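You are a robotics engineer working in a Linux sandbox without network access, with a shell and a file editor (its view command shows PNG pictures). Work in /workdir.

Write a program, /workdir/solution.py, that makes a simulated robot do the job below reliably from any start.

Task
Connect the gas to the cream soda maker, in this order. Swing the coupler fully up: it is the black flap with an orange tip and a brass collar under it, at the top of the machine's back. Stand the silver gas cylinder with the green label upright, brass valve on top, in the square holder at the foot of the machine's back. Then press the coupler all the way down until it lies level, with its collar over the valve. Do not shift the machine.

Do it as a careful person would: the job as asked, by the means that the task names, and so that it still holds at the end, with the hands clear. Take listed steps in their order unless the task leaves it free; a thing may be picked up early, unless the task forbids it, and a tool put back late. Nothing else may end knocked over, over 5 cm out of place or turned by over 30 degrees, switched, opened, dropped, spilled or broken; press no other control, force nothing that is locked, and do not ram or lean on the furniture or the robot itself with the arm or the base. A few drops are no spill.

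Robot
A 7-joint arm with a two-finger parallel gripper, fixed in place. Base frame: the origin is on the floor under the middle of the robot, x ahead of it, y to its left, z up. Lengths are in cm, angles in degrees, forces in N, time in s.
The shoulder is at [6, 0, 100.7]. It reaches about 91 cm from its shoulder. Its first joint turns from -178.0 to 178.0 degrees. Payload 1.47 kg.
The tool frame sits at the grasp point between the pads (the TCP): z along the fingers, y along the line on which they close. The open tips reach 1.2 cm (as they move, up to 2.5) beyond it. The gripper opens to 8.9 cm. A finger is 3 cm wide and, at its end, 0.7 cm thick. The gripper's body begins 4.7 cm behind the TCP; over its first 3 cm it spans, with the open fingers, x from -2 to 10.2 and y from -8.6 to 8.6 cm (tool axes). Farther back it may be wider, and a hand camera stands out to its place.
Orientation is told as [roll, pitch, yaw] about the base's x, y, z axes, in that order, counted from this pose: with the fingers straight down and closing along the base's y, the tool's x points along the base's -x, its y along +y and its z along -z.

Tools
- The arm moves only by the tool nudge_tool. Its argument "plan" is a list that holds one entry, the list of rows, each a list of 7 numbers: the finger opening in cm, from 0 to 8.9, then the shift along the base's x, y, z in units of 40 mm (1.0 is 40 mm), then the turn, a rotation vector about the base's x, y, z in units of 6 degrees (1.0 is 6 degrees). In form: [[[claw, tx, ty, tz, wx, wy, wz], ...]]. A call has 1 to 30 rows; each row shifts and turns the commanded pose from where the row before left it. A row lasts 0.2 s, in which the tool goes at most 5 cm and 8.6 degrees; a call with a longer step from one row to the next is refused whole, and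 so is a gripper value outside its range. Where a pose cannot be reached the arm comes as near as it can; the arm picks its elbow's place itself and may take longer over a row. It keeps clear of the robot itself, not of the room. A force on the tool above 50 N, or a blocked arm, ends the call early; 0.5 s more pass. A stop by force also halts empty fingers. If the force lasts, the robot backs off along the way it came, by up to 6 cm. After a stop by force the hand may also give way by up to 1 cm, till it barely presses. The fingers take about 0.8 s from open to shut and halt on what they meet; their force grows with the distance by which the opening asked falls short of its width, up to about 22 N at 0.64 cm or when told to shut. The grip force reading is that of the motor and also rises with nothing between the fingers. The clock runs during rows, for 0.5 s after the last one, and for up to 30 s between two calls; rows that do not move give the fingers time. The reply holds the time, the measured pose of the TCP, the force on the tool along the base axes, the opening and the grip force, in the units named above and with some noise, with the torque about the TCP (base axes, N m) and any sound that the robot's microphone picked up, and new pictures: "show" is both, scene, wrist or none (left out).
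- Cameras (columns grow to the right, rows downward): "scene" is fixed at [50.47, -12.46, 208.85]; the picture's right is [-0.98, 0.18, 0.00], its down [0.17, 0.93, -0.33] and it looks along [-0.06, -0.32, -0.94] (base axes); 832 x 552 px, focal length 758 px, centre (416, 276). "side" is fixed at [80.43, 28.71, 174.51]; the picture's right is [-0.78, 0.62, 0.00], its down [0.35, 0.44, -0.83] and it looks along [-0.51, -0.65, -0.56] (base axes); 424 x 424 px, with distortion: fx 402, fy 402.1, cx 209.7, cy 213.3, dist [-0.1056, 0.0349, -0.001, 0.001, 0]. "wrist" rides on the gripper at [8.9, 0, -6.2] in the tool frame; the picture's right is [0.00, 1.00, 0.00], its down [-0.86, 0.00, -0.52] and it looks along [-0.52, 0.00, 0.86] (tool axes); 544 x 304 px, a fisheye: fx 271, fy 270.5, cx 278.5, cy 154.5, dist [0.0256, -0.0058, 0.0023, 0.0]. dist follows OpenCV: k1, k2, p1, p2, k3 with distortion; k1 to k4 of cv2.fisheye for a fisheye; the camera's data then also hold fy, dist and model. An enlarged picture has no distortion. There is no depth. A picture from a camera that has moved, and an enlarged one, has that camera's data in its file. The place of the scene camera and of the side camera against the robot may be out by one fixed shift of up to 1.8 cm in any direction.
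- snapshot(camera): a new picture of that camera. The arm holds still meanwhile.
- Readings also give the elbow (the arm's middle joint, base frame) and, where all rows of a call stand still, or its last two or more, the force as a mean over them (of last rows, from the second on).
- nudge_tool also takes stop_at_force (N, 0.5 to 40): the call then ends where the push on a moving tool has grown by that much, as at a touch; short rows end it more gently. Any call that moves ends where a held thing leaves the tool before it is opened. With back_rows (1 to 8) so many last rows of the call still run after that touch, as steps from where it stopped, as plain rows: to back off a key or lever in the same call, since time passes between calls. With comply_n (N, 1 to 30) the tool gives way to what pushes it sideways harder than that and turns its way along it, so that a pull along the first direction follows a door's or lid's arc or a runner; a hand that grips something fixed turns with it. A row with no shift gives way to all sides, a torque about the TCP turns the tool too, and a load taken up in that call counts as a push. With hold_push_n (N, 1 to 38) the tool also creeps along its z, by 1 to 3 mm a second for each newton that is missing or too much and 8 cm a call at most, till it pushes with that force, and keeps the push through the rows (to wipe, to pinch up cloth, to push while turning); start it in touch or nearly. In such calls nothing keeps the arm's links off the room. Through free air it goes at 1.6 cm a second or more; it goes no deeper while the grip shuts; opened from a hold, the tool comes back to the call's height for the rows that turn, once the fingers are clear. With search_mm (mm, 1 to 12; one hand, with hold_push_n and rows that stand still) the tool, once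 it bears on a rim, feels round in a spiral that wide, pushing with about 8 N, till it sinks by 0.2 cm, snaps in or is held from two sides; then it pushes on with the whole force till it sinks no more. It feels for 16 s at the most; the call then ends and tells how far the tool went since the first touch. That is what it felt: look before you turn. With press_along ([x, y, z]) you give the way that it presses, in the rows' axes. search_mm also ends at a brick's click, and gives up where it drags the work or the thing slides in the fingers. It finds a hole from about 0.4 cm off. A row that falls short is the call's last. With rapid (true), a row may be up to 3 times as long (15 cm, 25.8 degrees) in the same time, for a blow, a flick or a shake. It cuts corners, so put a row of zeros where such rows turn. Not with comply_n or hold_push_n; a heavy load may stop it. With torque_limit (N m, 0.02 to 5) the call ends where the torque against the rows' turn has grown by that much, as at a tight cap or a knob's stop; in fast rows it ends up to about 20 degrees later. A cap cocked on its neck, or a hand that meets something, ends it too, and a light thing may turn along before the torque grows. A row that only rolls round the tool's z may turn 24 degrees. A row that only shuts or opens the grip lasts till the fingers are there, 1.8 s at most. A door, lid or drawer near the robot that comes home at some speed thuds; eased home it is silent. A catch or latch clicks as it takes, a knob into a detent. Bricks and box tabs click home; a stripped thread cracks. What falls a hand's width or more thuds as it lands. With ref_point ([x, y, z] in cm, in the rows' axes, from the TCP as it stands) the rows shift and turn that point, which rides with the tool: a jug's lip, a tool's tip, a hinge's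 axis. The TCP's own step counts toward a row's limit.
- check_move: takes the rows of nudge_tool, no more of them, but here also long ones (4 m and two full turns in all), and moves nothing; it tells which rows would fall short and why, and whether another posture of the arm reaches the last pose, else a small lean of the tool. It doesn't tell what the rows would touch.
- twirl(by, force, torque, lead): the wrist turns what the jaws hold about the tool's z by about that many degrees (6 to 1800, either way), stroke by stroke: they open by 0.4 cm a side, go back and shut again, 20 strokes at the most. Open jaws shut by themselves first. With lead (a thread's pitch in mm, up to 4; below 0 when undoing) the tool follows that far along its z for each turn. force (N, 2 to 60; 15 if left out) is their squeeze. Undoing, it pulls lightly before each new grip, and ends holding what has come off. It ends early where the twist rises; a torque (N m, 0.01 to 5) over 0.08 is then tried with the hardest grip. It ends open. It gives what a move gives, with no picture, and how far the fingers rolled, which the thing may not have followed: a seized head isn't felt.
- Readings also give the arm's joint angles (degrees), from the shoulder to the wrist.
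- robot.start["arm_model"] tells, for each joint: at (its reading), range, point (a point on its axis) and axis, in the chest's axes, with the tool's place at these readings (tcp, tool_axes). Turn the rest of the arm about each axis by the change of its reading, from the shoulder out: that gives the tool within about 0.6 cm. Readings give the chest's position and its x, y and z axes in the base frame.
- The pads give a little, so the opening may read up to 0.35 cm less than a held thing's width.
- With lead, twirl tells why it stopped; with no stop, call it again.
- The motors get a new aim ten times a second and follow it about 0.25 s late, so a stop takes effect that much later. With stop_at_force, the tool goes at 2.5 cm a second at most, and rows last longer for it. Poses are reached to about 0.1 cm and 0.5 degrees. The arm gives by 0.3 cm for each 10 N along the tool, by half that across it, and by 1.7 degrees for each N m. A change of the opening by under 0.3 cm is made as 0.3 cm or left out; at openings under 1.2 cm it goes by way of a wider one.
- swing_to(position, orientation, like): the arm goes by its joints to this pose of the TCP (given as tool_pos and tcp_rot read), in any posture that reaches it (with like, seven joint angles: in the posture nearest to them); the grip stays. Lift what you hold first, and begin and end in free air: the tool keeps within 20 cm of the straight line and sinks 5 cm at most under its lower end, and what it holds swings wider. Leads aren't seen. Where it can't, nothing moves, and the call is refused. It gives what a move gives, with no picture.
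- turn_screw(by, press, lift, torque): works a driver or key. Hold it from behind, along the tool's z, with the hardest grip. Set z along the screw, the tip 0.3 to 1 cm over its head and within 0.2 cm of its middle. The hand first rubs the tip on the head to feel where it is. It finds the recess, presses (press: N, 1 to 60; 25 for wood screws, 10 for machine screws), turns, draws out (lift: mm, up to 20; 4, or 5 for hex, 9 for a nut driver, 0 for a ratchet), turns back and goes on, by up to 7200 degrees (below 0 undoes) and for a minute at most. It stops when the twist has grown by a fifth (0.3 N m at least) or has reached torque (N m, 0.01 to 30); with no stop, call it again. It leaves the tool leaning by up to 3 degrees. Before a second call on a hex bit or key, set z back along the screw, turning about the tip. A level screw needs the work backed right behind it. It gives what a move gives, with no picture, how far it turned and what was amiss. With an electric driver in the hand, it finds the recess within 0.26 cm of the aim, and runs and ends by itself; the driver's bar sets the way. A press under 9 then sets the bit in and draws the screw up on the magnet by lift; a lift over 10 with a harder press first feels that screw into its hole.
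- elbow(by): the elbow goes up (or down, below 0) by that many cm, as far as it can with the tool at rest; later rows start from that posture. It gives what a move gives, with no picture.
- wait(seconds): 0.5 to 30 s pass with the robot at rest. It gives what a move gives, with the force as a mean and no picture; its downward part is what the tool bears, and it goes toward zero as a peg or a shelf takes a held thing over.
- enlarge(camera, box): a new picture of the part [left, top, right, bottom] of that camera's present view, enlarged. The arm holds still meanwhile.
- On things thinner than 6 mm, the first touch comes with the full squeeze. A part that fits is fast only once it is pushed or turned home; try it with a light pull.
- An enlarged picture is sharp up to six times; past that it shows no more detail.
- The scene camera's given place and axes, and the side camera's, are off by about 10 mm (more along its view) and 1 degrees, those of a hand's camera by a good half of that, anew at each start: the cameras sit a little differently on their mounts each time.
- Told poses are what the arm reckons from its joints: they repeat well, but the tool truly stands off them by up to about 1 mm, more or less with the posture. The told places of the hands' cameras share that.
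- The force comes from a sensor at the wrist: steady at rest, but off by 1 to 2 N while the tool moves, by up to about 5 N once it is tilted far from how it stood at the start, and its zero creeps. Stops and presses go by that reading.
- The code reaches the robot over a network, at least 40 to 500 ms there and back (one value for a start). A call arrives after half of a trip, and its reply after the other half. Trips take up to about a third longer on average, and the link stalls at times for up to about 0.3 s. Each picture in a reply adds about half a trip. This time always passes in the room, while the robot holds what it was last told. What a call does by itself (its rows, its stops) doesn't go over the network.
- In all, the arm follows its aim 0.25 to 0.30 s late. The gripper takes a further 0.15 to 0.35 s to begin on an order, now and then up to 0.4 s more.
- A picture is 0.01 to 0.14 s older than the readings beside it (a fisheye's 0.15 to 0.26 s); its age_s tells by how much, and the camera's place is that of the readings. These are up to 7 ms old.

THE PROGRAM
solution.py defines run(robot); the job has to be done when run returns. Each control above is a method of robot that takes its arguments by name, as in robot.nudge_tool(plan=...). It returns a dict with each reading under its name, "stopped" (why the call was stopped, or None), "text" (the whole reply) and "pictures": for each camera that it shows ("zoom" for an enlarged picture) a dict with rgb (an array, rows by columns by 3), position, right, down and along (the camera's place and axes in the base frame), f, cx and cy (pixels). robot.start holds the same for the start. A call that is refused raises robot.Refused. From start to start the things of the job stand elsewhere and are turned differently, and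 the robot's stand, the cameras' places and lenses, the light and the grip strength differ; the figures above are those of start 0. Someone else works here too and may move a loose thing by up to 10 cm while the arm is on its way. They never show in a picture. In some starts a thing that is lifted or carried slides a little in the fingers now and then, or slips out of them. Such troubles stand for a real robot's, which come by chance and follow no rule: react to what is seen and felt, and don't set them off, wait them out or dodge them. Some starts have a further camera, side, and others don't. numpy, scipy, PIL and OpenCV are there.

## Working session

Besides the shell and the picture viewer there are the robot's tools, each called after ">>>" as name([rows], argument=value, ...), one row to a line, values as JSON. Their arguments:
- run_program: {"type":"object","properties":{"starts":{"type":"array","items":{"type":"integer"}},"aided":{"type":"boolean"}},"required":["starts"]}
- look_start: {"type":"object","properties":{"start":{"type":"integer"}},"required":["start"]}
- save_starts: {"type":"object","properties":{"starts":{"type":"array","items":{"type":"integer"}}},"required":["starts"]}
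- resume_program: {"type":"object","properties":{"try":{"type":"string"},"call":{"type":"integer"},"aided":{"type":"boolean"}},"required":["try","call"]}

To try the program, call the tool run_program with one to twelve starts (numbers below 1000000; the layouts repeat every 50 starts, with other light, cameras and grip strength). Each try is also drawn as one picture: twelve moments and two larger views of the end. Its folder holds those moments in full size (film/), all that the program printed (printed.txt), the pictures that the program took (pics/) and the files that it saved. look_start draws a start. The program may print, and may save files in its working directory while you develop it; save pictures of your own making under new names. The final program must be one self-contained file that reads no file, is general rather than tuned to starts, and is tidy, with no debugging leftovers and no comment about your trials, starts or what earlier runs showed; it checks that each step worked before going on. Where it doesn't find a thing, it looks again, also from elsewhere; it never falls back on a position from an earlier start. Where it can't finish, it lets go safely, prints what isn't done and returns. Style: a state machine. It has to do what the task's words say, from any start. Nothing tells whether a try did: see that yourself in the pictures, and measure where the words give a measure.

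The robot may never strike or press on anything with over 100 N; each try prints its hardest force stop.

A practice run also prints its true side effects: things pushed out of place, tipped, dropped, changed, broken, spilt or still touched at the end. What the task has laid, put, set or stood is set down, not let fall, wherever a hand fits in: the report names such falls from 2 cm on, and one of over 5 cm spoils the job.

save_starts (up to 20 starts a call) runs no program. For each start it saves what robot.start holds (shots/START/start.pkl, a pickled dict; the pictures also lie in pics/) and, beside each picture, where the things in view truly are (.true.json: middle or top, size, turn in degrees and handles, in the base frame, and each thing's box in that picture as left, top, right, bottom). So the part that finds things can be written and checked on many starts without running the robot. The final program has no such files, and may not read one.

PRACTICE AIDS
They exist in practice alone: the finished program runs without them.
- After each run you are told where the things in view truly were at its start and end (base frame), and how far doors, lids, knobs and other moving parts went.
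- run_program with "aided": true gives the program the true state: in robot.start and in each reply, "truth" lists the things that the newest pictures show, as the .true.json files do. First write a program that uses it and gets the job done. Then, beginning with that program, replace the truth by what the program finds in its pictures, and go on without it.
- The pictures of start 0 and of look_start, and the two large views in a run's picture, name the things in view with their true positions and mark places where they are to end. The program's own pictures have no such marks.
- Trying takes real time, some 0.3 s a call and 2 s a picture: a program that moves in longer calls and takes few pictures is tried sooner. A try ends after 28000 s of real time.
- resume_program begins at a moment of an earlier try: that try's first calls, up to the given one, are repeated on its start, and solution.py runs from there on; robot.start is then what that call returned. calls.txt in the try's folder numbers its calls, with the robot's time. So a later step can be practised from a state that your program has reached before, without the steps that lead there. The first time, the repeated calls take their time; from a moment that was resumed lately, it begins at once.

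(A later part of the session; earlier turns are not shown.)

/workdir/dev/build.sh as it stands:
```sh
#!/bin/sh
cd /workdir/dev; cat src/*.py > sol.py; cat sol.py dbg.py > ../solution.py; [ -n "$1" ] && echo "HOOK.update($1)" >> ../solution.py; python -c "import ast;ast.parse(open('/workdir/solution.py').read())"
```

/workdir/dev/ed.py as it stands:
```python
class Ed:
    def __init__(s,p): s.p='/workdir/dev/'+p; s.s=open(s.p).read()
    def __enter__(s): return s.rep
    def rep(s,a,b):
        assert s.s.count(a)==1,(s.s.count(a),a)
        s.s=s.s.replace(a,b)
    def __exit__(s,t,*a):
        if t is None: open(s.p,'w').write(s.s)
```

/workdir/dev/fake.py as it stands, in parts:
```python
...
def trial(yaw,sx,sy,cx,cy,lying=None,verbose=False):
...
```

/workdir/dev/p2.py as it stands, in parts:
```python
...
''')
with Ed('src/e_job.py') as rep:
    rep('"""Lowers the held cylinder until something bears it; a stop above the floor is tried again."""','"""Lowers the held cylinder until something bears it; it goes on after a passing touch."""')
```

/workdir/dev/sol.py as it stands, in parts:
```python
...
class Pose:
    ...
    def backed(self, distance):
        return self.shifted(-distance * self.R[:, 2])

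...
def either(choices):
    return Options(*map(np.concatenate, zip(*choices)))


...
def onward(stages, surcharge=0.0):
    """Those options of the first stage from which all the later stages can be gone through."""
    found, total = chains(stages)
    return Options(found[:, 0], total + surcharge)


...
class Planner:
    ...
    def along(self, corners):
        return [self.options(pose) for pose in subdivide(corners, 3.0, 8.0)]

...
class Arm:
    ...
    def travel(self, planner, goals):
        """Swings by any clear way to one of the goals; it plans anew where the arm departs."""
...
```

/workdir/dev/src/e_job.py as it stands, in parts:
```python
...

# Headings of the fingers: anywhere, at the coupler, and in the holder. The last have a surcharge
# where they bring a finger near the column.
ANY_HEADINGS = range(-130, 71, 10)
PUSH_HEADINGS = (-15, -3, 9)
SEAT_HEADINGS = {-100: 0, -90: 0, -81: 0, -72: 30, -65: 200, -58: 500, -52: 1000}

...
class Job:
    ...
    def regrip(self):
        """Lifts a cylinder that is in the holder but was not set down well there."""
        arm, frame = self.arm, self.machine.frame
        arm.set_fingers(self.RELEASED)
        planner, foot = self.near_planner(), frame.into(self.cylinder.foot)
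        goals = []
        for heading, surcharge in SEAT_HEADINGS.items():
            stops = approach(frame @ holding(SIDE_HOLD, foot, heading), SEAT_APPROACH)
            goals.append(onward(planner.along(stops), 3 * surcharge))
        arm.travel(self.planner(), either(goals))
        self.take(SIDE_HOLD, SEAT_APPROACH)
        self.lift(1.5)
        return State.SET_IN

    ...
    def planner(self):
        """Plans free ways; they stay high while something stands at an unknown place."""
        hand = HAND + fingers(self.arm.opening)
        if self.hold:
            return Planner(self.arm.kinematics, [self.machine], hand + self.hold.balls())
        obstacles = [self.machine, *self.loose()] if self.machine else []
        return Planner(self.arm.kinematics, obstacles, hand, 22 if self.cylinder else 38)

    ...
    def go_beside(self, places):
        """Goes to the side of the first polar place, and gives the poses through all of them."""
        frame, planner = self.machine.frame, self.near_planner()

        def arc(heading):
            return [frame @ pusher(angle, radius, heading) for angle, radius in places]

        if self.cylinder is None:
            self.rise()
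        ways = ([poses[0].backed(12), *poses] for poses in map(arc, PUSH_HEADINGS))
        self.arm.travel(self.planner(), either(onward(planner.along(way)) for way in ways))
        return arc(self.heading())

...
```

```bash
cd /workdir/dev; PYTHONPATH=. python - <<'E'
from ed import Ed
with Ed('src/e_job.py') as rep:
    rep('''# Headings of the fingers: anywhere, at the coupler, and in the holder. The last have a surcharge
# where they bring a finger near the column.
ANY_HEADINGS = range(-130, 71, 10)
PUSH_HEADINGS = (-15, -3, 9)
''','''# Headings of the fingers: anywhere, at the coupler, and in the holder. Those with a surcharge bring
# the fingers near the machine, and are for when the arm cannot reach the others.
ANY_HEADINGS = range(-130, 71, 10)
PUSH_HEADINGS = {9: 0, -3: 0, -15: 0, -27: 1000}
''')
    rep('''        ways = ([poses[0].backed(12), *poses] for poses in map(arc, PUSH_HEADINGS))
        self.arm.travel(self.planner(), either(onward(planner.along(way)) for way in ways))
''','''        goals = []
        for heading, surcharge in PUSH_HEADINGS.items():
            poses = arc(heading)
            goals.append(onward(planner.along([poses[0].backed(12), *poses]), surcharge))
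        self.arm.travel(self.planner(), either(goals))
''')
E
sh build.sh; OMP_NUM_THREADS=1 python -c "
from fake import *
trial(65,-60,43,-17,-22)
trial(-70,-76,0,-28,-16)"
```

```text
OK   (65, -60, 43, -17, -22, None) calls 85 swung 878 11s  []
OK   (-70, -76, 0, -28, -16, None) calls 65 swung 415 10s  []
```

>>> run_program(starts=[32,34,104,100,123,107,159,16], aided=true)

```text
start 32: the program ran to its end; ended at 228 s after 124 calls; force stops 0; side effects: none; picture: runs/038_start32/film.png
truly, at the start (base frame, cm): gas cylinder coupler middle [64.0, 0.9, 124.2], turned to -3.0 degrees (shut -3.0, open 110.0); spare gas cylinder middle [39.6, -15.0, 105.0], turned 61.0 degrees; gas cylinder bay top [63.8, 1.7, 92.0], turned 20.0 degrees; soda maker gas button middle [68.0, -10.0, 125.4], slid to -0.0 (shut 0.0, open 0.4); soda maker clamp middle [68.2, -10.6, 117.7], slid to 0.02 (shut 0.0, open 3.8); soda maker middle [66.1, -4.8, 107.5], turned 20.0 degrees
truly, at the end (base frame, cm): gas cylinder coupler middle [64.0, 1.0, 124.4], turned to -0.6 degrees (shut -3.0, open 110.0); spare gas cylinder middle [63.6, 1.7, 107.0], turned 84.0 degrees; soda maker gas button middle [68.0, -10.0, 125.4], slid to -0.0 (shut 0.0, open 0.4); soda maker clamp middle [68.2, -10.6, 117.6], slid to 0.05 (shut 0.0, open 3.8); soda maker middle [66.1, -4.8, 107.5], turned 20.0 degrees
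truly, parts that move: gas cylinder coupler turns from -3 (shut) to 110 (open) degrees: -3 at the start, -3 to 110 on the way, -0.6 at the end; soda maker gas button slides from 0 (shut) to 4 (open) mm: -0 at the start, -0 to -0 on the way, -0 at the end; soda maker clamp slides from 0 (shut) to 38 (open) mm: 0.2 at the start, 0.2 to 0.5 on the way, 0.5 at the end
Setback in CARRY: the hand does not bear the cylinder's weight
Done: the gas is connected; the machine is 0.0 cm from where it was.
locate survey assess lift_coupler assess pick_up carry recover assess pick_up carry cross_rim set_in assess press_coupler assess finish

start 34: the program ran to its end; ended at 222 s after 123 calls; force stops 1, the hardest at 50 N; side effects: none; picture: runs/038_start34/film.png
truly, at the start (base frame, cm): gas cylinder coupler middle [25.9, -69.0, 124.2], turned to -3.0 degrees (shut -3.0, open 110.0); spare gas cylinder middle [2.2, -48.0, 105.0], turned -18.0 degrees; gas cylinder bay top [26.7, -68.8, 92.0], turned -70.0 degrees
truly, at the end (base frame, cm): gas cylinder coupler middle [26.0, -69.0, 124.4], turned to -0.6 degrees (shut -3.0, open 110.0); spare gas cylinder middle [26.8, -68.4, 107.0], turned -4.0 degrees; gas cylinder bay top [26.7, -68.8, 92.0], turned -70.0 degrees; soda maker gas button middle [15.0, -73.0, 125.4], slid to -0.0 (shut 0.0, open 0.4); soda maker clamp middle [14.4, -73.2, 117.6], slid to 0.05 (shut 0.0, open 3.8); soda maker middle [20.2, -71.1, 107.5], turned -70.0 degrees
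truly, parts that move: gas cylinder coupler turns from -3 (shut) to 110 (open) degrees: -3 at the start, -3 to 110 on the way, -0.6 at the end; soda maker gas button slides from 0 (shut) to 4 (open) mm: -0 at the start, -0 to -0 on the way, -0 at the end; soda maker clamp slides from 0 (shut) to 38 (open) mm: 0.2 at the start, 0.2 to 0.5 on the way, 0.5 at the end
Setback in PICK_UP: the hand was held up (stopped in row 4: the force on the tool passed its limit at 50 N (the readings are from after the stop); the commanded pose is now the measured one)
Done: the gas is connected; the machine is 0.0 cm from where it was.
locate survey assess lift_coupler assess pick_up recover assess pick_up carry cross_rim set_in assess press_coupler assess finish

start 104: the program ran to its end; ended at 373 s after 197 calls; force stops 0; side effects: none; picture: runs/038_start104/film.png
truly, at the start (base frame, cm): gas cylinder coupler middle [44.6, 45.9, 124.2], turned to -3.0 degrees (shut -3.0, open 110.0); spare gas cylinder middle [40.3, 15.6, 105.0], turned 37.0 degrees; gas cylinder bay top [43.9, 46.3, 92.0], turned 65.0 degrees; soda maker gas button middle [55.2, 41.0, 125.4], slid to -0.0 (shut 0.0, open 0.4); soda maker clamp middle [55.8, 40.7, 117.7], slid to 0.02 (shut 0.0, open 3.8); soda maker middle [50.2, 43.3, 107.5], turned 65.0 degrees
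truly, at the end (base frame, cm): gas cylinder coupler middle [44.6, 45.9, 124.4], turned to -0.6 degrees (shut -3.0, open 110.0); spare gas cylinder middle [43.8, 46.4, 107.0], turned 74.0 degrees; gas cylinder bay top [43.9, 46.3, 92.0], turned 65.0 degrees; soda maker gas button middle [55.2, 41.0, 125.4], slid to -0.0 (shut 0.0, open 0.4); soda maker clamp middle [55.8, 40.7, 117.6], slid to 0.05 (shut 0.0, open 3.8); soda maker middle [50.2, 43.3, 107.5], turned 65.0 degrees
truly, parts that move: gas cylinder coupler turns from -3 (shut) to 110 (open) degrees: -3 at the start, -3 to 110 on the way, -0.6 at the end; soda maker gas button slides from 0 (shut) to 4 (open) mm: -0 at the start, -0 to -0 on the way, -0 at the end; soda maker clamp slides from 0 (shut) to 38 (open) mm: 0.2 at the start, 0.2 to 0.5 on the way, 0.5 at the end; baking chest top drawer slides from 0 (shut) to 406 (open) mm: 0 at the start, 0 to 0 on the way, 0 at the end
Setback in CARRY: the hand does not bear the cylinder's weight
Setback in CROSS_RIM: the cylinder has slid out of its place in the fingers
Setback in PICK_UP: the hand does not bear the cylinder's weight
Done: the gas is connected; the machine is 0.0 cm from where it was.
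locate survey assess lift_coupler assess pick_up carry recover assess pick_up carry cross_rim recover assess pick_up recover assess pick_up carry cross_rim set_in assess press_coupler assess finish

start 100: the program ran to its end; ended at 215 s after 108 calls; force stops 0; side effects: none; picture: runs/038_start100/film.png
truly, at the start (base frame, cm): gas cylinder coupler middle [60.1, -37.5, 124.2], turned to -3.0 degrees (shut -3.0, open 110.0); spare gas cylinder middle [42.1, -58.7, 105.0], turned 133.0 degrees; gas cylinder bay top [60.4, -36.8, 92.0], turned -25.0 degrees
truly, at the end (base frame, cm): gas cylinder coupler middle [60.1, -37.5, 124.4], turned to -0.6 degrees (shut -3.0, open 110.0); spare gas cylinder middle [60.3, -36.4, 107.0], turned 103.0 degrees; soda maker gas button middle [55.2, -48.1, 125.4], slid to -0.0 (shut 0.0, open 0.4); soda maker clamp middle [54.9, -48.7, 117.6], slid to 0.05 (shut 0.0, open 3.8); soda maker middle [57.5, -43.1, 107.5], turned -25.0 degrees
truly, parts that move: gas cylinder coupler turns from -3 (shut) to 110 (open) degrees: -3 at the start, -3 to 110 on the way, -0.6 at the end; soda maker gas button slides from 0 (shut) to 4 (open) mm: -0 at the start, -0 to -0 on the way, -0 at the end; soda maker clamp slides from 0 (shut) to 38 (open) mm: 0.2 at the start, 0.2 to 0.5 on the way, 0.5 at the end
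Done: the gas is connected; the machine is 0.0 cm from where it was.
locate survey assess lift_coupler assess pick_up carry cross_rim set_in assess press_coupler assess finish

start 123: the program ran to its end; ended at 188 s after 112 calls; force stops 0; side effects: none; picture: runs/038_start123/film.png
truly, at the start (base frame, cm): gas cylinder coupler middle [64.0, 0.9, 124.2], turned to -3.0 degrees (shut -3.0, open 110.0); spare gas cylinder middle [54.5, -29.0, 105.0], turned -33.0 degrees; gas cylinder bay top [63.8, 1.7, 92.0], turned 20.0 degrees; soda maker gas button middle [68.0, -10.0, 125.4], slid to -0.0 (shut 0.0, open 0.4); soda maker clamp middle [68.2, -10.6, 117.7], slid to 0.02 (shut 0.0, open 3.8); soda maker middle [66.1, -4.8, 107.5], turned 20.0 degrees
truly, at the end (base frame, cm): gas cylinder coupler middle [64.0, 1.0, 124.4], turned to -0.6 degrees (shut -3.0, open 110.0); spare gas cylinder middle [63.8, 1.7, 107.0], turned -33.0 degrees; soda maker gas button middle [68.0, -10.0, 125.4], slid to -0.0 (shut 0.0, open 0.4); soda maker clamp middle [68.2, -10.6, 117.6], slid to 0.05 (shut 0.0, open 3.8); soda maker middle [66.1, -4.8, 107.5], turned 20.0 degrees
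truly, parts that move: gas cylinder coupler turns from -3 (shut) to 110 (open) degrees: -3 at the start, -3 to 110 on the way, -0.6 at the end; soda maker gas button slides from 0 (shut) to 4 (open) mm: -0 at the start, -0 to -0 on the way, -0 at the end; soda maker clamp slides from 0 (shut) to 38 (open) mm: 0.2 at the start, 0.2 to 0.5 on the way, 0.5 at the end
Done: the gas is connected; the machine is 0.0 cm from where it was.
locate survey assess lift_coupler assess pick_up carry cross_rim set_in assess press_coupler assess finish

start 107: the program ran to its end; ended at 255 s after 155 calls; force stops 0; side effects: none; picture: runs/038_start107/film.png
truly, at the start (base frame, cm): gas cylinder coupler middle [45.9, -51.7, 124.2], turned to -3.0 degrees (shut -3.0, open 110.0); spare gas cylinder middle [6.9, -60.7, 105.0], turned 44.0 degrees; gas cylinder bay top [46.3, -51.0, 92.0], turned -25.0 degrees; notebook middle [53.0, -12.7, 90.6], turned 139.0 degrees
truly, at the end (base frame, cm): gas cylinder coupler middle [46.0, -51.6, 124.4], turned to -0.6 degrees (shut -3.0, open 110.0); spare gas cylinder middle [46.3, -50.9, 107.0], turned 56.0 degrees; soda maker gas button middle [41.0, -62.2, 125.4], slid to -0.0 (shut 0.0, open 0.4); soda maker clamp middle [40.7, -62.9, 117.6], slid to 0.05 (shut 0.0, open 3.8); soda maker middle [43.3, -57.2, 107.5], turned -25.0 degrees
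truly, parts that move: gas cylinder coupler turns from -3 (shut) to 110 (open) degrees: -3 at the start, -3 to 110 on the way, -0.6 at the end; soda maker gas button slides from 0 (shut) to 4 (open) mm: -0 at the start, -0 to -0 on the way, -0 at the end; soda maker clamp slides from 0 (shut) to 38 (open) mm: 0.2 at the start, 0.2 to 0.5 on the way, 0.5 at the end; baking chest top drawer slides from 0 (shut) to 406 (open) mm: 0 at the start, 0 to 0 on the way, 0 at the end
Setback in CARRY: the hand does not bear the cylinder's weight
Setback in CARRY: the hand does not bear the cylinder's weight
Done: the gas is connected; the machine is 0.0 cm from where it was.
locate survey assess lift_coupler assess pick_up carry recover assess pick_up carry recover assess pick_up carry cross_rim set_in assess press_coupler assess finish

start 159: the program ran to its end; ended at 184 s after 106 calls; force stops 0; side effects: none; picture: runs/038_start159/film.png
truly, at the start (base frame, cm): gas cylinder coupler middle [53.0, -44.6, 124.2], turned to -3.0 degrees (shut -3.0, open 110.0); spare gas cylinder middle [19.7, -60.8, 105.0], turned 139.0 degrees; gas cylinder bay top [53.3, -43.9, 92.0], turned -25.0 degrees; notebook middle [60.1, -5.7, 90.6], turned 139.0 degrees
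truly, at the end (base frame, cm): gas cylinder coupler middle [53.0, -44.6, 124.4], turned to -0.6 degrees (shut -3.0, open 110.0); spare gas cylinder middle [53.5, -43.5, 107.0], turned 158.0 degrees; soda maker gas button middle [48.1, -55.2, 125.4], slid to -0.0 (shut 0.0, open 0.4); soda maker clamp middle [47.8, -55.8, 117.6], slid to 0.05 (shut 0.0, open 3.8); soda maker middle [50.4, -50.2, 107.5], turned -25.0 degrees
truly, parts that move: gas cylinder coupler turns from -3 (shut) to 110 (open) degrees: -3 at the start, -3 to 110 on the way, -0.6 at the end; soda maker gas button slides from 0 (shut) to 4 (open) mm: -0 at the start, -0 to -0 on the way, -0 at the end; soda maker clamp slides from 0 (shut) to 38 (open) mm: 0.2 at the start, 0.2 to 0.5 on the way, 0.5 at the end
Done: the gas is connected; the machine is 0.0 cm from where it was.
locate survey assess lift_coupler assess pick_up carry cross_rim set_in assess press_coupler assess finish

start 16: the program ran to its end; ended at 228 s after 122 calls; force stops 0; side effects: none; picture: runs/038_start16/film.png
truly, at the start (base frame, cm): gas cylinder coupler middle [9.1, 74.0, 124.2], turned to -3.0 degrees (shut -3.0, open 110.0); spare gas cylinder middle [44.4, 70.2, 105.0], turned -12.0 degrees; gas cylinder bay top [8.3, 73.8, 92.0], turned 110.0 degrees
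truly, at the end (base frame, cm): gas cylinder coupler middle [9.0, 74.0, 124.4], turned to -0.6 degrees (shut -3.0, open 110.0); spare gas cylinder middle [8.4, 73.8, 107.0], turned -8.0 degrees; soda maker gas button middle [20.0, 78.0, 125.4], slid to -0.0 (shut 0.0, open 0.4); soda maker clamp middle [20.6, 78.2, 117.6], slid to 0.05 (shut 0.0, open 3.8); soda maker middle [14.8, 76.1, 107.5], turned 110.0 degrees
truly, parts that move: gas cylinder coupler turns from -3 (shut) to 110 (open) degrees: -3 at the start, -3 to 110 on the way, -0.6 at the end; soda maker gas button slides from 0 (shut) to 4 (open) mm: -0 at the start, -0 to -0 on the way, -0 at the end; soda maker clamp slides from 0 (shut) to 38 (open) mm: 0.2 at the start, 0.2 to 0.5 on the way, 0.5 at the end
Done: the gas is connected; the machine is 0.0 cm from where it was.
locate survey assess lift_coupler assess pick_up carry cross_rim set_in assess press_coupler assess finish
```

```bash
cd /workdir/runs/038_start34; awk '/== pick_up/{g=1} g{print} /== assess/{if(g) exit}' full.txt | grep -v "fit \|evidence" | cut -c1-200; ls film
```

```text
== pick_up
   #39 nudge t=62.8 [-13.21  -3.94  51.87] [ 11 -36 -57  94 -90  42  57] gap 10.9 F [ 3.6 -1.6  0.9] T [ 0.15  0.1  -0.52] w 8.89 rows 1  
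   #40 swing t=68.8 [-11.94  -4.78  43.24] [ 17 -19 -67  91 -80  63  71] gap 12.0 F [2.3 0.  1.1] T [ 0.15  0.08 -0.29] w 8.89 off-like 1   
   #41 swing t=70.1 [-17.83  -5.31  40.79] [ 20  -2 -75  88 -70  84  85] gap 12.4 F [0.1 0.2 1. ] T [ 0.12 -0.09  0.02] w 8.89 off-like 3   
   #42 swing t=71.6 [-28.33  -2.16  42.66] [ 30  15 -89  84 -60 104  98] gap 12.0 F [-0.9  0.   0.6] T [ 0.06 -0.11  0.07] w 8.89 off-like 1   
   #43 swing t=73.1 [-41.7    5.75  44.51] [ 36  28 -96  80 -53 128 114] gap 11.2 F [-2.3 -1.1 -0.2] T [ 0.08 -0.08 -0.12] w 8.89 off-like 4   
   #44 swing t=75.1 [-34.82   0.18  43.32] [ 39  19 -96  86 -59 115 104] gap 11.9 F [-1.8 -0.4  0.2] T [ 0.06 -0.1   0.01] w 8.89 off-like 6 [  37.   25. -100.   87.  -54.  111.  101.]  
   #45 swing t=76.3 [-27.96  -3.87  40.12] [ 40  13 -99  92 -62 100  93] gap 12.2 F [-1.3 -0.1  0.4] T [ 0.05 -0.11  0.08] w 8.89 off-like 5   
   #46 pic 18 wrist true cyl [-28.03 -15.63  14.87] tilt 0 in hand [-21.35  -0.07  17.89]
   #47 nudge t=80.2 [-27.96  -5.72  30.63] [  48   15 -108  108  -59   92  104] gap 12.2 F [-1.2 -0.2  0.5] T [ 0.08 -0.12  0.05] w 8.89 rows 10  
   #48 pic 19 wrist true cyl [-28.03 -15.63  14.87] tilt 0 in hand [-12.63   0.02  13.67]
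   #49 nudge t=82.9 [-28.    -7.63  23.08] [  46   11 -105  118  -62   88  114] gap 12.3 F [-1.  -0.2  0.5] T [ 0.06 -0.1   0.06] w 8.89 rows 8  
   #50 pic 20 wrist true cyl [-28.03 -15.63  14.87] tilt 0 in hand [-5.84 -0.02  9.86]
   #51 nudge t=85.2 [-28.05 -11.6   19.54] [  42    9 -106  122  -66   83  119] gap 12.4 F [-1.1 -0.2  0.4] T [ 0.07 -0.1   0.06] w 8.89 rows 6  
   #52 pic 21 wrist true cyl [-28.03 -15.63  14.87] tilt 0 in hand [-3.46 -0.04  5.11]
   #53 nudge t=87.3 [-28.11 -15.33  16.95] [  40    5 -107  125  -72   81  122] gap 12.4 F [-0.8  0.1  0.5] T [ 0.06 -0.1   0.09] w 8.89 rows 5  
   #54 nudge t=89.3 [-28.05 -15.33  16.99] [  40    5 -107  125  -72   80  122] gap 12.4 F [ 0.6 -0.4  0.5] T [ 0.16 -0.14  0.05] w 5.97 rows 1  
   #55 nudge t=90.9 [-28.13 -15.54  20.39] [  41   12 -111  124  -68   77  117] gap 12.3 F [-1.2 -0.4  0.4] T [ 0.07 -0.1   0.04] w 6.04 rows 4 stopped in row 4: the force on the tool passed its limit
Setback in PICK_UP: the hand was held up (stopped in row 4: the force on the tool passed its limit at 50 N (the readings are from after the stop); the commanded pose is now the measured one)
== recover
   #56 wait t=92.1 [-28.2  -15.52  20.18] [  41   12 -111  124  -68   77  117] gap 12.3 F [-1.2  1.1  3.3] T [ 0.09 -0.08  0.01] w 5.93   
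   #57 pic 22 wrist true cyl [-28.19 -15.78  14.87] tilt 0 in hand [-5.08 -0.02  1.56]
   #58 nudge t=94.0 [-28.19 -15.48  20.17] [  40   12 -111  124  -68   77  117] gap 12.3 F [-1.4 -0.2  1.2] T [ 0.05 -0.14  0.06] w 5.93 rows 10 stopped in row 2: the force on the tool changed by as m
   #59 nudge t=95.3 [-28.19 -15.55  20.17] [  40   12 -111  124  -68   77  117] gap 12.3 F [-1.  -0.3  0.4] T [ 0.07 -0.09  0.04] w 7.68 rows 1  
   #60 nudge t=98.3 [-28.19  -8.74  31.9 ] [  47   19 -114  110  -59   86  101] gap 12.1 F [-1.1 -0.4  0.2] T [ 0.06 -0.06  0.03] w 7.68 rows 11  
   -> State.ASSESS machine [ 26.63 -68.8   90.13 -69.56 110.4 ] cyl (array([  1.43, -48.12,  89.85]), array([-28.19, -16.39,  -0.27]), array([0.01, 0.01, 1.  ])) cpu 0.4
== assess
00_0s.png
01_17s.png
02_32s.png
03_53s.png
04_75s.png
05_85s.png
06_105s.png
07_119s.png
08_142s.png
09_170s.png
10_190s.png
11_222s.png
```

View /workdir/runs/038_start34/film.png

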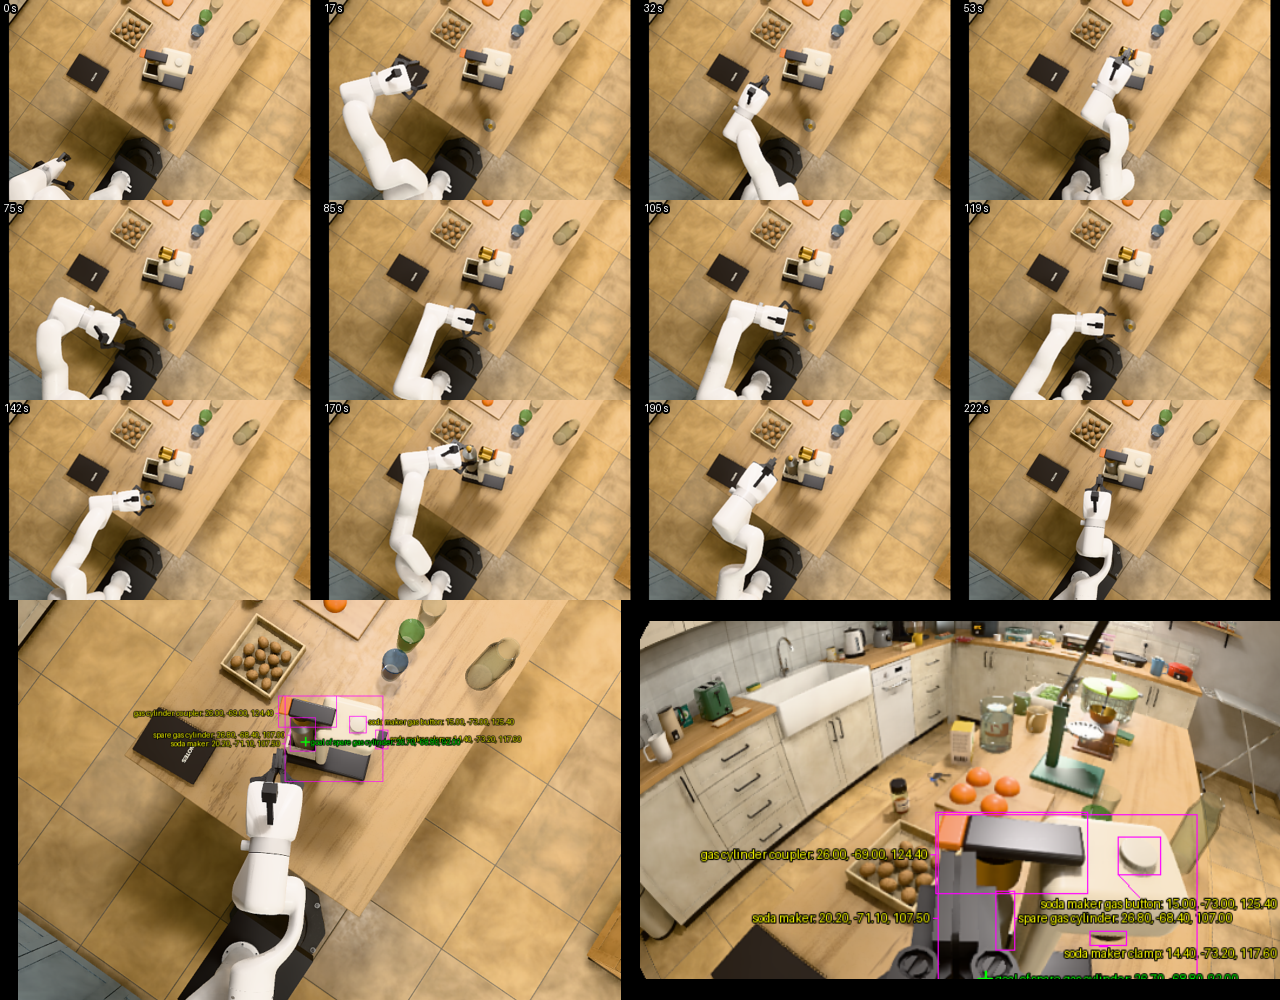

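```bash
cd /workdir/runs; grep -o "passed its limit at [0-9]* N" */printed.txt */full.txt | sort | uniq; grep -B2 "passed its limit" 0[12]*/full.txt 0[01]*/printed.txt | cut -c1-200 | head; cd ../dev; python dig.py 038 | cut -c1-230; grep -h "swing" ../runs/038_start107/full.txt | sed -n '20,50p' | cut -c1-150
```

```text
009_start1/printed.txt:passed its limit at 63 N
009_start1/printed.txt:passed its limit at 73 N
038_start34/full.txt:passed its limit at 50 N
038_start34/printed.txt:passed its limit at 50 N
009_start1/printed.txt-ready [-20.   -0.   42.1]  q [-56 -21  46 103 -60  89  88] F [-0.6 -0.1 -0.2] el [-66.  11.  39.] wr [-34.  21.  48.] t 26.0 
009_start1/printed.txt-over [ -9.2 -19.8  36.9] e0.1 q [-56 -15   8 115 -72  22  79] F [-0.8 -0.  -0.5] el [-64.   6.  40.] wr [-31.  -8.  42.] t 28.3 
009_start1/printed.txt:STOP stopped in row 4: the force on the tool passed its limit at 73 N (the readings are from after the stop); the commanded pose is now the measured one
009_start1/printed.txt-pre [ -9.4 -19.9  36.2] e19.2 q [-58 -16   9 117 -90  19 102] F [-0.5 -0.3 -0.3] el [-64.   6.  40.] wr [-32.  -8.  41.] t 29.6 
009_start1/printed.txt:STOP stopped in row 6: the force on the tool passed its limit at 63 N (the readings are from after the stop); the commanded pose is now the measured one
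038_start16 gap 3.1 off>10: [13] ref 0 body 0.82 cpl 0.74 cal 0.83 [-3.1, 110.0, 109.2, -0.9] ev 0.56 slide [(2.5, 0.75), (2.5, 0.79), (3.1, 0.77)] side 
038_start32 gap 2.8 off>10: [] ref 0 body 0.86 cpl 0.75 cal 0.85 [-3.1, 110.3, 110.4, 110.4, -0.5] ev 0.64 slide [(3.3, 0.83), (-0.4, 0.81), (-0.4, 0.75), (-0.3, 0.79)] side 
038_start34 gap 6.0 off>10: [13] ref 0 body 0.92 cpl 0.73 cal 0.81 [-3.3, 110.4, 110.0, 110.0, 0.4] ev 0.59 slide [(3.5, 0.81), (3.4, 0.87), (3.4, 0.86), (3.4, 0.78)] side 
038_start100 gap 6.9 off>10: [] ref 0 body 0.87 cpl 0.77 cal 0.79 [-3.2, 110.1, 110.7, -0.4] ev 0.6 slide [(-0.1, 0.79), (0.0, 0.77), (-0.1, 0.82)] side 
038_start104 gap 0.4 off>10: [11] ref 0 body 0.89 cpl 0.76 cal 0.87 [-3.1, 110.1, 110.0, 109.9, 109.8, 109.9, -0.3] ev 0.61 slide [(-0.2, 0.71), (9.5, 0.71), (-0.3, 0.75), (0.5, 0.67), (1.1, 0.71), (1.1, 0.71), (3.6, 0.77), (-0.2,
038_start107 gap 4.6 off>10: [] ref 0 body 0.89 cpl 0.77 cal 0.76 [-2.5, 110.5, 110.3, 110.3, 110.3, 0.8] ev 0.61 slide [(3.5, 0.75), (3.9, 0.7), (-0.2, 0.79), (-0.2, 0.79), (0.1, 0.76), (0.1, 0.8)] side 
038_start123 gap 1.7 off>10: [] ref 0 body 0.91 cpl 0.81 cal 0.88 [-3.2, 110.2, 110.0, -0.3] ev 0.56 slide [(-0.2, 0.83), (-0.2, 0.78), (-0.2, 0.76)] side 
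038_start159 gap 6.3 off>10: [29] ref 0 body 0.81 cpl 0.73 cal 0.80 [-3.0, 110.2, 109.8, -0.5] ev 0.61 slide [(1.1, 0.52), (1.1, 0.52), (1.1, 0.52)] side 
   #57 swing t=89.3 [-31.55 -25.23  20.44] [  2  38 -94 117 -53  26 102] gap 10.0 F [ -0.2   0.1 -10.9] T [-0.01 -0.07  0.01] w 5.97 off-like 2   
   #73 swing t=119.0 [-21.86  -3.63  37.69] [  56   33 -119  108  -45   62   84] gap 11.1 F [-0.1  0.3 -0.1] T [ 0.01 -0.1   0.02] w 8.88 off-like 3  
   #74 swing t=120.1 [-21.94  -2.24  40.06] [  72   26 -128  107  -53   66   84] gap 11.8 F [-0.3 -0.1 -0.1] T [ 0.   -0.09  0.  ] w 8.88 off-like 5 [
   #100 swing t=166.8 [-16.95   8.54  37.1 ] [  92   31 -133  116  -53   63   86] gap 10.1 F [ 0.   0.2 -0.1] T [ 0.   -0.08 -0.04] w 8.88 off-like 6 
   #101 swing t=167.9 [-17.97  10.28  40.04] [ 109   30 -145  116  -57   66   84] gap 6.3 F [-0.6  0.4  0.1] T [ 0.01 -0.13  0.04] w 8.88 off-like 8 [
   #119 swing t=190.7 [-14.55   1.57  23.39] [  93   19 -136  129  -76   52  110] gap 11.9 F [ -0.4   0.1 -10.7] T [ 0.01 -0.11  0.01] w 5.97 off-like
   #122 swing t=195.5 [-14.55   1.55  29.09] [  78   29 -128  124  -60   43   95] gap 11.6 F [ -0.3   0.3 -10.5] T [ 0.01 -0.09  0.01] w 5.97 off-like
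   #137 swing t=223.8 [ 1.27  7.78 32.16] [ 32  15 -72  94 -49  50  72] gap 11.9 F [-0.6 -0.3 -0.1] T [ 0.03 -0.12  0.03] w 0.0 off-like 2   
   #138 swing t=225.1 [ 2.94  8.71 35.73] [ 28   6 -68  93 -44  41  51] gap 12.3 F [-0.6 -0.1  0.1] T [ 0.04 -0.1   0.01] w 0.0 off-like 4   
   #139 swing t=226.5 [ 3.2   8.79 41.41] [ 26  -2 -66  92 -36  30  28] gap 12.4 F [-0.6  0.2  0.5] T [ 0.06 -0.05 -0.03] w 0.0 off-like 5   
   #140 swing t=227.7 [ 1.58  7.61 48.72] [ 29 -10 -68  91 -30  21   7] gap 12.4 F [-0.3  1.1  0.7] T [ 0.05  0.   -0.14] w 0.0 off-like 1   
   #141 swing t=228.9 [-2.71  4.08 56.44] [ 28 -18 -66  90 -24  12 -15] gap 12.1 F [-1.5  0.4  0.8] T [ 0.06  0.02 -0.03] w 0.0 off-like 1   
   #142 swing t=230.1 [-9.27 -1.13 63.39] [ 27 -27 -65  89 -19   2 -35] gap 11.5 F [-0.9  1.5  0.6] T [ 0.11  0.02 -0.19] w 0.0 off-like 1   
   #143 swing t=232.0 [-13.26 -10.01  44.99] [ 16 -41 -65 108 -15  10 -22] gap 10.2 F [-0.7  0.7  0.7] T [ 0.08  0.02 -0.11] w 0.0 off-like 1   
```

```bash
cd /workdir/runs/038_start104; awk '/== pick_up/{g=1} g{print}' full.txt | grep -v "fit \|evidence\|   -> " | grep -v "pic.*\(scene\|side\)" | sed 's/T \[[^]]*\]//' | cut -c1-150 | sed -n '14,125p'
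```

```text
   #51 pic 19 wrist true cyl [-29.37  -9.67  14.96] tilt 0 in hand [-12.52   0.14  13.73]
   #52 nudge t=94.2 [-26.59  -2.01  23.07] [-32  26 121 124 -72 131 132] gap 11.7 F [0.1 2.  0.5]  w 8.88 rows 8  
   #53 pic 20 wrist true cyl [-29.37  -9.67  14.96] tilt 0 in hand [-5.74  0.06  9.96]
   #54 nudge t=96.9 [-27.96  -5.56  19.54] [-37  31 120 131 -76 129 134] gap 11.3 F [0.1 2.5 0.6]  w 8.88 rows 6  
   #55 pic 21 wrist true cyl [-29.37  -9.67  14.96] tilt 0 in hand [-3.3  -0.06  5.38]
   #56 nudge t=99.5 [-29.3   -9.15  16.95] [-42  36 119 136 -82 127 135] gap 10.8 F [0.1 2.  0.6]  w 8.88 rows 5  
   #57 nudge t=101.7 [-29.21  -9.13  16.99] [-42  36 119 136 -82 127 135] gap 10.8 F [0.2 3.5 0.7]  w 5.88 rows 1  
   #58 nudge t=103.4 [-29.25  -9.22  20.49] [-44  37 124 133 -83 130 130] gap 10.8 F [ 0.4  2.1 -9.6]  w 5.88 rows 4  
== carry
   #59 nudge t=106.8 [-27.03  -7.79  20.52] [-38  31 119 129 -80 127 131] gap 11.2 F [ 0.5  2.  -9.6]  w 5.88 rows 6  
   #60 swing t=108.1 [-27.02  -7.88  20.49] [-48  24 124 129 -76 120 129] gap 11.9 F [-0.1  2.2 -9.4]  w 5.88 off-like 1   
   #61 nudge t=110.1 [-24.85  -6.28  20.53] [-44  18 120 125 -73 117 129] gap 12.2 F [ 0.3  2.2 -9.8]  w 5.88 rows 6  
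   #62 nudge t=112.8 [-22.84  -4.6   20.47] [-43  23 125 129 -78 115 127] gap 12.0 F [ 0.4  2.1 -9.6]  w 5.88 rows 9  
   #63 nudge t=114.9 [-20.71  -3.06  20.5 ] [-39  16 120 125 -75 111 126] gap 12.3 F [ 0.5  2.3 -9.5]  w 5.88 rows 6  
   #64 nudge t=117.6 [-18.66  -1.55  20.51] [-39  22 124 129 -82 110 124] gap 12.0 F [ 0.5  2.2 -9.7]  w 5.88 rows 9  
   #65 swing t=118.9 [-18.72  -1.56  20.5 ] [-29  28 118 129 -86 117 125] gap 11.5 F [ 0.6  2.2 -9.8]  w 5.88 off-like 1   
   #66 nudge t=121.5 [-16.63   0.02  20.5 ] [-31  33 122 133 -92 113 122] gap 11.1 F [  0.8   2.2 -10.2]  w 5.88 rows 9  
   #67 nudge t=124.3 [-14.61   1.56  20.52] [-33  38 125 137 -98 108 117] gap 10.7 F [  1.1   1.6 -10.2]  w 5.88 rows 9  
   #68 pic 22 wrist true cyl [-14.44   0.95  18.46] tilt 0 in hand [-1.83  0.05  1.14]
   #70 pic 24 wrist true cyl [-14.44   0.95  18.46] tilt 0 in hand [-1.83  0.05  1.14]
   #72 nudge t=129.3 [-14.58   1.57  23.34] [-33  38 128 134 -98 109 113] gap 10.7 F [  0.8   1.5 -10.2]  w 5.88 rows 6  
   #73 nudge t=131.5 [-14.6    1.55  26.27] [-34  39 131 131 -98 110 109] gap 10.7 F [  1.2   1.8 -10.3]  w 5.88 rows 6  
   #74 nudge t=132.9 [-14.57   1.61  26.91] [-34  39 131 131 -98 111 109] gap 10.7 F [1.1 1.9 0.2]  w 5.88 rows 6 stopped in row 3: the force on the t
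   #75 wait t=134.2 [-14.55   1.63  26.71] [-34  39 131 131 -98 110 109] gap 10.7 F [1.2 3.2 3.2]  w 4.53   
Setback in CARRY: the hand does not bear the cylinder's weight
== recover
   #76 wait t=135.6 [-14.54   1.63  26.71] [-34  39 131 131 -98 110 109] gap 10.7 F [1.  3.2 3.2]  w 4.53   
   #77 pic 26 wrist true cyl [-14.26   1.03  14.96] tilt 1 in hand [-11.19  -0.06   3.66]
   #78 nudge t=137.7 [-14.52   1.61  26.76] [-34  39 131 131 -98 110 108] gap 10.7 F [0.8 3.1 1.8]  w 4.47 rows 11 stopped in row 2: the force on the 
   #79 nudge t=139.4 [-14.61   1.53  26.68] [-34  39 131 131 -98 110 109] gap 10.7 F [1.1 1.7 0.1]  w 7.71 rows 1  
   #80 nudge t=142.5 [-16.89   7.87  38.6 ] [-29  32 141 114 -93 120  97] gap 5.3 F [1.2 1.9 0.2]  w 7.71 rows 11  
== assess
   #82 pic 28 wrist true cyl [-14.17   1.08  14.96] tilt 0 in hand [-20.94  -0.28  13.18]
== pick_up
   #84 nudge t=150.3 [-16.89   7.89  38.6 ] [-29  32 141 114 -93 120  97] gap 5.4 F [1.2 1.9 0.2]  w 8.88 rows 1  
   #85 swing t=155.0 [-17.64   9.87  39.9 ] [-15  36 137 112 -98 130  96] gap 3.4 F [ 1.1  1.9 -0.1]  w 8.88 off-like 1   
   #86 swing t=156.4 [-18.08  12.36  40.13] [  -1   39  133  110 -104  140   96] gap 2.4 F [0.9 2.1 0. ]  w 8.88 off-like 3   
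   #87 pic 30 wrist true cyl [-14.17   1.08  14.96] tilt 0 in hand [-21.22   0.22  18.04]
   #88 nudge t=160.0 [-17.35  10.51  30.63] [  -3   47  129  124 -101  139  108] gap 9.6 F [1.1 2.1 0.2]  w 8.88 rows 10  
   #89 pic 31 wrist true cyl [-14.17   1.08  14.96] tilt 0 in hand [-12.58   0.28  13.65]
   #90 nudge t=163.1 [-16.77   8.65  23.11] [  -5   51  123  134 -101  136  117] gap 8.9 F [1.2 1.9 0.1]  w 8.88 rows 8  
   #91 pic 32 wrist true cyl [-14.17   1.08  14.96] tilt 0 in hand [-5.82  0.18  9.84]
   #92 nudge t=165.8 [-15.45   5.21  19.49] [ -10   55  119  138 -107  132  118] gap 8.2 F [1.1 2.  0.1]  w 8.88 rows 6  
   #93 pic 33 wrist true cyl [-14.17   1.08  14.96] tilt 0 in hand [-3.27  0.23  5.34]
   #94 nudge t=168.3 [-14.18   1.55  17.01] [ -15   58  115  140 -113  127  116] gap 7.7 F [0.6 2.1 0.1]  w 8.88 rows 5  
   #95 nudge t=170.5 [-14.24   1.56  17.03] [ -15   58  115  141 -113  127  116] gap 7.7 F [0.4 0.8 0. ]  w 5.88 rows 1  
   #96 nudge t=172.2 [-14.17   1.54  20.44] [ -16   57  119  138 -112  128  112] gap 7.9 F [  1.1   1.5 -10.2]  w 5.88 rows 4  
== carry
   #97 swing t=174.4 [-14.15   1.46  20.49] [ -24   46  121  137 -104  117  115] gap 9.6 F [  0.9   2.  -10.2]  w 5.88 off-like 2   
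   #98 swing t=175.7 [-14.16   1.47  20.48] [-32  38 124 136 -99 108 117] gap 10.7 F [  0.8   2.1 -10.3]  w 5.88 off-like 0   
   #99 pic 34 wrist true cyl [-14.04   1.03  18.46] tilt 0 in hand [-1.83  0.03  0.97]
   #101 pic 36 wrist true cyl [-14.04   1.03  18.46] tilt 0 in hand [-1.83  0.03  0.97]
   #103 nudge t=180.7 [-14.66   1.6   23.38] [-33  39 128 135 -98 110 113] gap 10.6 F [  1.    2.1 -10.3]  w 5.88 rows 6  
   #104 nudge t=182.7 [-14.6    1.56  26.26] [-34  40 131 132 -98 111 109] gap 10.6 F [  0.8   1.9 -10.6]  w 5.88 rows 6  
   #105 nudge t=184.8 [-14.61   1.56  29.15] [-34  40 133 128 -98 112 105] gap 10.6 F [  0.9   2.1 -10.5]  w 5.88 rows 6  
   #106 nudge t=186.9 [-14.62   1.6   32.01] [-34  39 135 125 -98 112 102] gap 10.7 F [  0.9   1.8 -10.2]  w 5.88 rows 6  
   #107 swing t=188.2 [-14.61   1.53  31.93] [ -24   44  130  124 -103  122  101] gap 10.1 F [  1.3   1.9 -10.2]  w 5.88 off-like 2   
== cross_rim
   #108 pic 38 wrist true cyl [-14.48   1.04  29.36] tilt 2 in hand [-2.35  0.03  1.16]
   #109 nudge t=196.2 [-1.2   1.43 32.44] [   5   35   96   97 -108  110   98] gap 10.4 F [ 0.9  2.1 -9.9]  w 5.88 rows 30 stopped in row 30: the forc
   #110 wait t=197.5 [-1.2   1.42 32.44] [   5   35   96   97 -108  110   98] gap 10.4 F [  0.9   2.1 -10. ]  w 5.88   
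   #111 pic 39 wrist true cyl [-1.07  0.84 29.26] tilt 5 in hand [-2.91  0.04  1.41]
Setback in CROSS_RIM: the cylinder has slid out of its place in the fingers
== recover
   #112 wait t=199.7 [-1.2   1.42 32.44] [   5   35   96   97 -108  110   98] gap 10.4 F [  1.    2.2 -10.1]  w 5.88   
   #113 pic 40 wrist true cyl [-1.07  0.84 29.26] tilt 5 in hand [-2.91  0.04  1.41]
   #114 nudge t=201.6 [-1.22  1.48 33.15] [   5   35   96   97 -108  109   97] gap 10.5 F [  0.9   2.4 -10.2]  w 5.88 rows 1  
   #115 nudge t=207.9 [-14.32   0.75  33.15] [ -26   43  131  122 -103  120  100] gap 10.2 F [  1.1   2.  -10.2]  w 5.88 rows 27  
   #116 nudge t=215.2 [-14.33   0.79  18.34] [ -24   44  118  138 -103  116  119] gap 9.8 F [ 0.8  2.  -9.6]  w 5.88 rows 30 stopped in row 30: the fo
   #117 nudge t=216.6 [-14.32   0.8   18.37] [ -24   44  117  137 -103  116  119] gap 9.8 F [0.8 1.9 0.1]  w 7.65 rows 1  
   #118 nudge t=219.9 [-16.38   7.29  30.24] [-19  39 131 124 -95 126 109] gap 10.7 F [ 0.7  1.8 -0.2]  w 7.65 rows 12  
== assess
   #120 pic 42 wrist true cyl [-13.79  -0.95  14.96] tilt 0 in hand [-12.54   0.1   12.28]
== pick_up
   #122 nudge t=227.8 [-16.4    7.28  30.19] [-19  39 131 125 -95 126 109] gap 10.7 F [1.1 1.8 0. ]  w 8.88 rows 1  
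   #123 swing t=232.9 [-14.74   6.98  30.45] [-19  21 120 112 -83 118 104] gap 11.7 F [0.9 2.1 0. ]  w 8.88 off-like 0   
   #124 swing t=234.3 [-14.06   7.67  33.9 ] [-16   4 108  99 -72 113  98] gap 8.1 F [ 0.4  2.2 -0.1]  w 8.88 off-like 2   
   #125 swing t=236.6 [-13.73  11.05  40.13] [-18 -15  98  87 -60 105  93] gap 0.9 F [0.7 2.3 0.3]  w 8.88 off-like 0   
   #126 pic 44 wrist true cyl [-13.79  -0.95  14.96] tilt 0 in hand [-21.24   0.03  18.07]
   #127 nudge t=240.8 [-13.73   9.14  30.59] [ -9  -8  93 103 -62 103 108] gap 3.6 F [0.4 2.  0.1]  w 8.88 rows 10  
   #128 pic 45 wrist true cyl [-13.79  -0.95  14.96] tilt 0 in hand [-12.51   0.05  13.77]
   #129 nudge t=243.9 [-13.69   7.25  23.1 ] [-14 -10  96 113 -60  95 116] gap 3.6 F [0.6 2.  0.3]  w 8.88 rows 8  
   #130 pic 46 wrist true cyl [-13.79  -0.95  14.96] tilt 0 in hand [-5.76  0.07 10.02]
   #131 nudge t=246.6 [-13.75   3.48  19.58] [-16  -8  94 119 -64  90 120] gap 5.5 F [0.6 2.  0.4]  w 8.88 rows 6  
   #132 pic 47 wrist true cyl [-13.79  -0.95  14.96] tilt 0 in hand [-3.32  0.04  5.47]
   #133 nudge t=249.1 [-13.8   -0.32  16.99] [-21  -8  94 123 -66  84 122] gap 6.5 F [0.5 1.6 0.4]  w 8.88 rows 5  
   #134 nudge t=251.3 [-13.79  -0.27  16.99] [-21  -8  94 123 -66  84 122] gap 6.4 F [-0.3  1.7  0.2]  w 5.88 rows 1  
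   #135 nudge t=253.6 [-13.75  -0.31  20.74] [ -7 -11  79 120 -64  84 117] gap 5.5 F [-0.6  0.7  3. ]  w 5.88 rows 4  
Setback in PICK_UP: the hand does not bear the cylinder's weight
== recover
   #136 wait t=255.0 [-13.75  -0.31  20.74] [ -7 -11  79 120 -64  84 117] gap 5.5 F [-0.8  0.7  3.1]  w 5.88   
   #137 pic 48 wrist true cyl [-13.83  -1.08  14.96] tilt 0 in hand [-5.38  0.07  2.25]
   #138 nudge t=257.1 [-13.76  -0.3   20.73] [ -7 -11  79 120 -64  84 117] gap 5.5 F [0.1 1.  0.5]  w 5.88 rows 10 stopped in row 2: the force on the 
   #139 nudge t=258.7 [-13.76  -0.31  20.74] [ -7 -11  79 120 -64  84 117] gap 5.5 F [0.8 1.8 0.2]  w 7.65 rows 1  
   #140 nudge t=262.2 [-13.74   6.35  32.58] [ -2 -14  80 103 -60  96 103] gap 2.7 F [0.7 1.8 0.3]  w 7.65 rows 12  
== assess
   #142 pic 50 wrist true cyl [-13.83  -1.08  14.96] tilt 0 in hand [-15.1    0.07  11.74]
== pick_up
   #144 nudge t=270.3 [-13.72   6.39  32.55] [ -2 -14  80 103 -60  96 103] gap 2.6 F [0.7 1.8 0.1]  w 8.85 rows 1  
   #145 swing t=275.2 [-12.8    4.97  34.67] [  9 -18  63 105 -57  85  98] gap 2.5 F [0.3 1.9 0.4]  w 8.85 off-like 2   
   #146 swing t=276.6 [-12.47   3.26  37.44] [ 22 -20  45 107 -55  75  93] gap 4.0 F [0.6 1.7 0.1]  w 8.85 off-like 1   
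   #147 swing t=278.1 [-12.7    1.08  40.44] [ 37 -22  26 108 -54  66  90] gap 6.4 F [ 1.2  1.4 -0.2]  w 8.85 off-like 1   
   #148 swing t=279.6 [-17.91  10.24  40.12] [ 44 -29  36 114 -58  81  87] gap 0.4 F [ 1.2  1.9 -0.3]  w 8.85 off-like 0   
   #149 pic 52 wrist true cyl [-13.83  -1.08  14.96] tilt 0 in hand [-21.22   0.18  18.1 ]
   #150 nudge t=283.1 [-17.2    8.35  30.59] [ 43 -30  36 128 -60  73  99] gap 1.7 F [1.  1.8 0.1]  w 8.85 rows 10  
   #151 pic 53 wrist true cyl [-13.83  -1.08  14.96] tilt 0 in hand [-12.53   0.12  13.69]
   #152 nudge t=286.1 [-16.59   6.65  23.08] [ 41 -28  38 137 -64  68 109] gap 2.8 F [0.9 1.7 0. ]  w 8.85 rows 8  
   #153 pic 54 wrist true cyl [-13.83  -1.08  14.96] tilt 0 in hand [-5.74  0.06 10.02]
   #154 nudge t=288.8 [-15.25   2.93  19.53] [ 38 -23  35 139 -72  64 116] gap 4.9 F [ 1.   2.3 -0.1]  w 8.85 rows 6  
   #155 pic 55 wrist true cyl [-13.83  -1.08  14.96] tilt 0 in hand [-3.32  0.04  5.29]
   #156 nudge t=291.3 [-13.93  -0.68  16.94] [ 34 -18  34 140 -79  61 121] gap 7.0 F [0.8 1.7 0.2]  w 8.85 rows 5  
   #157 nudge t=293.5 [-13.98  -0.67  16.99] [ 34 -18  34 140 -79  61 121] gap 7.0 F [0.7 1.7 0.4]  w 5.91 rows 1  
```

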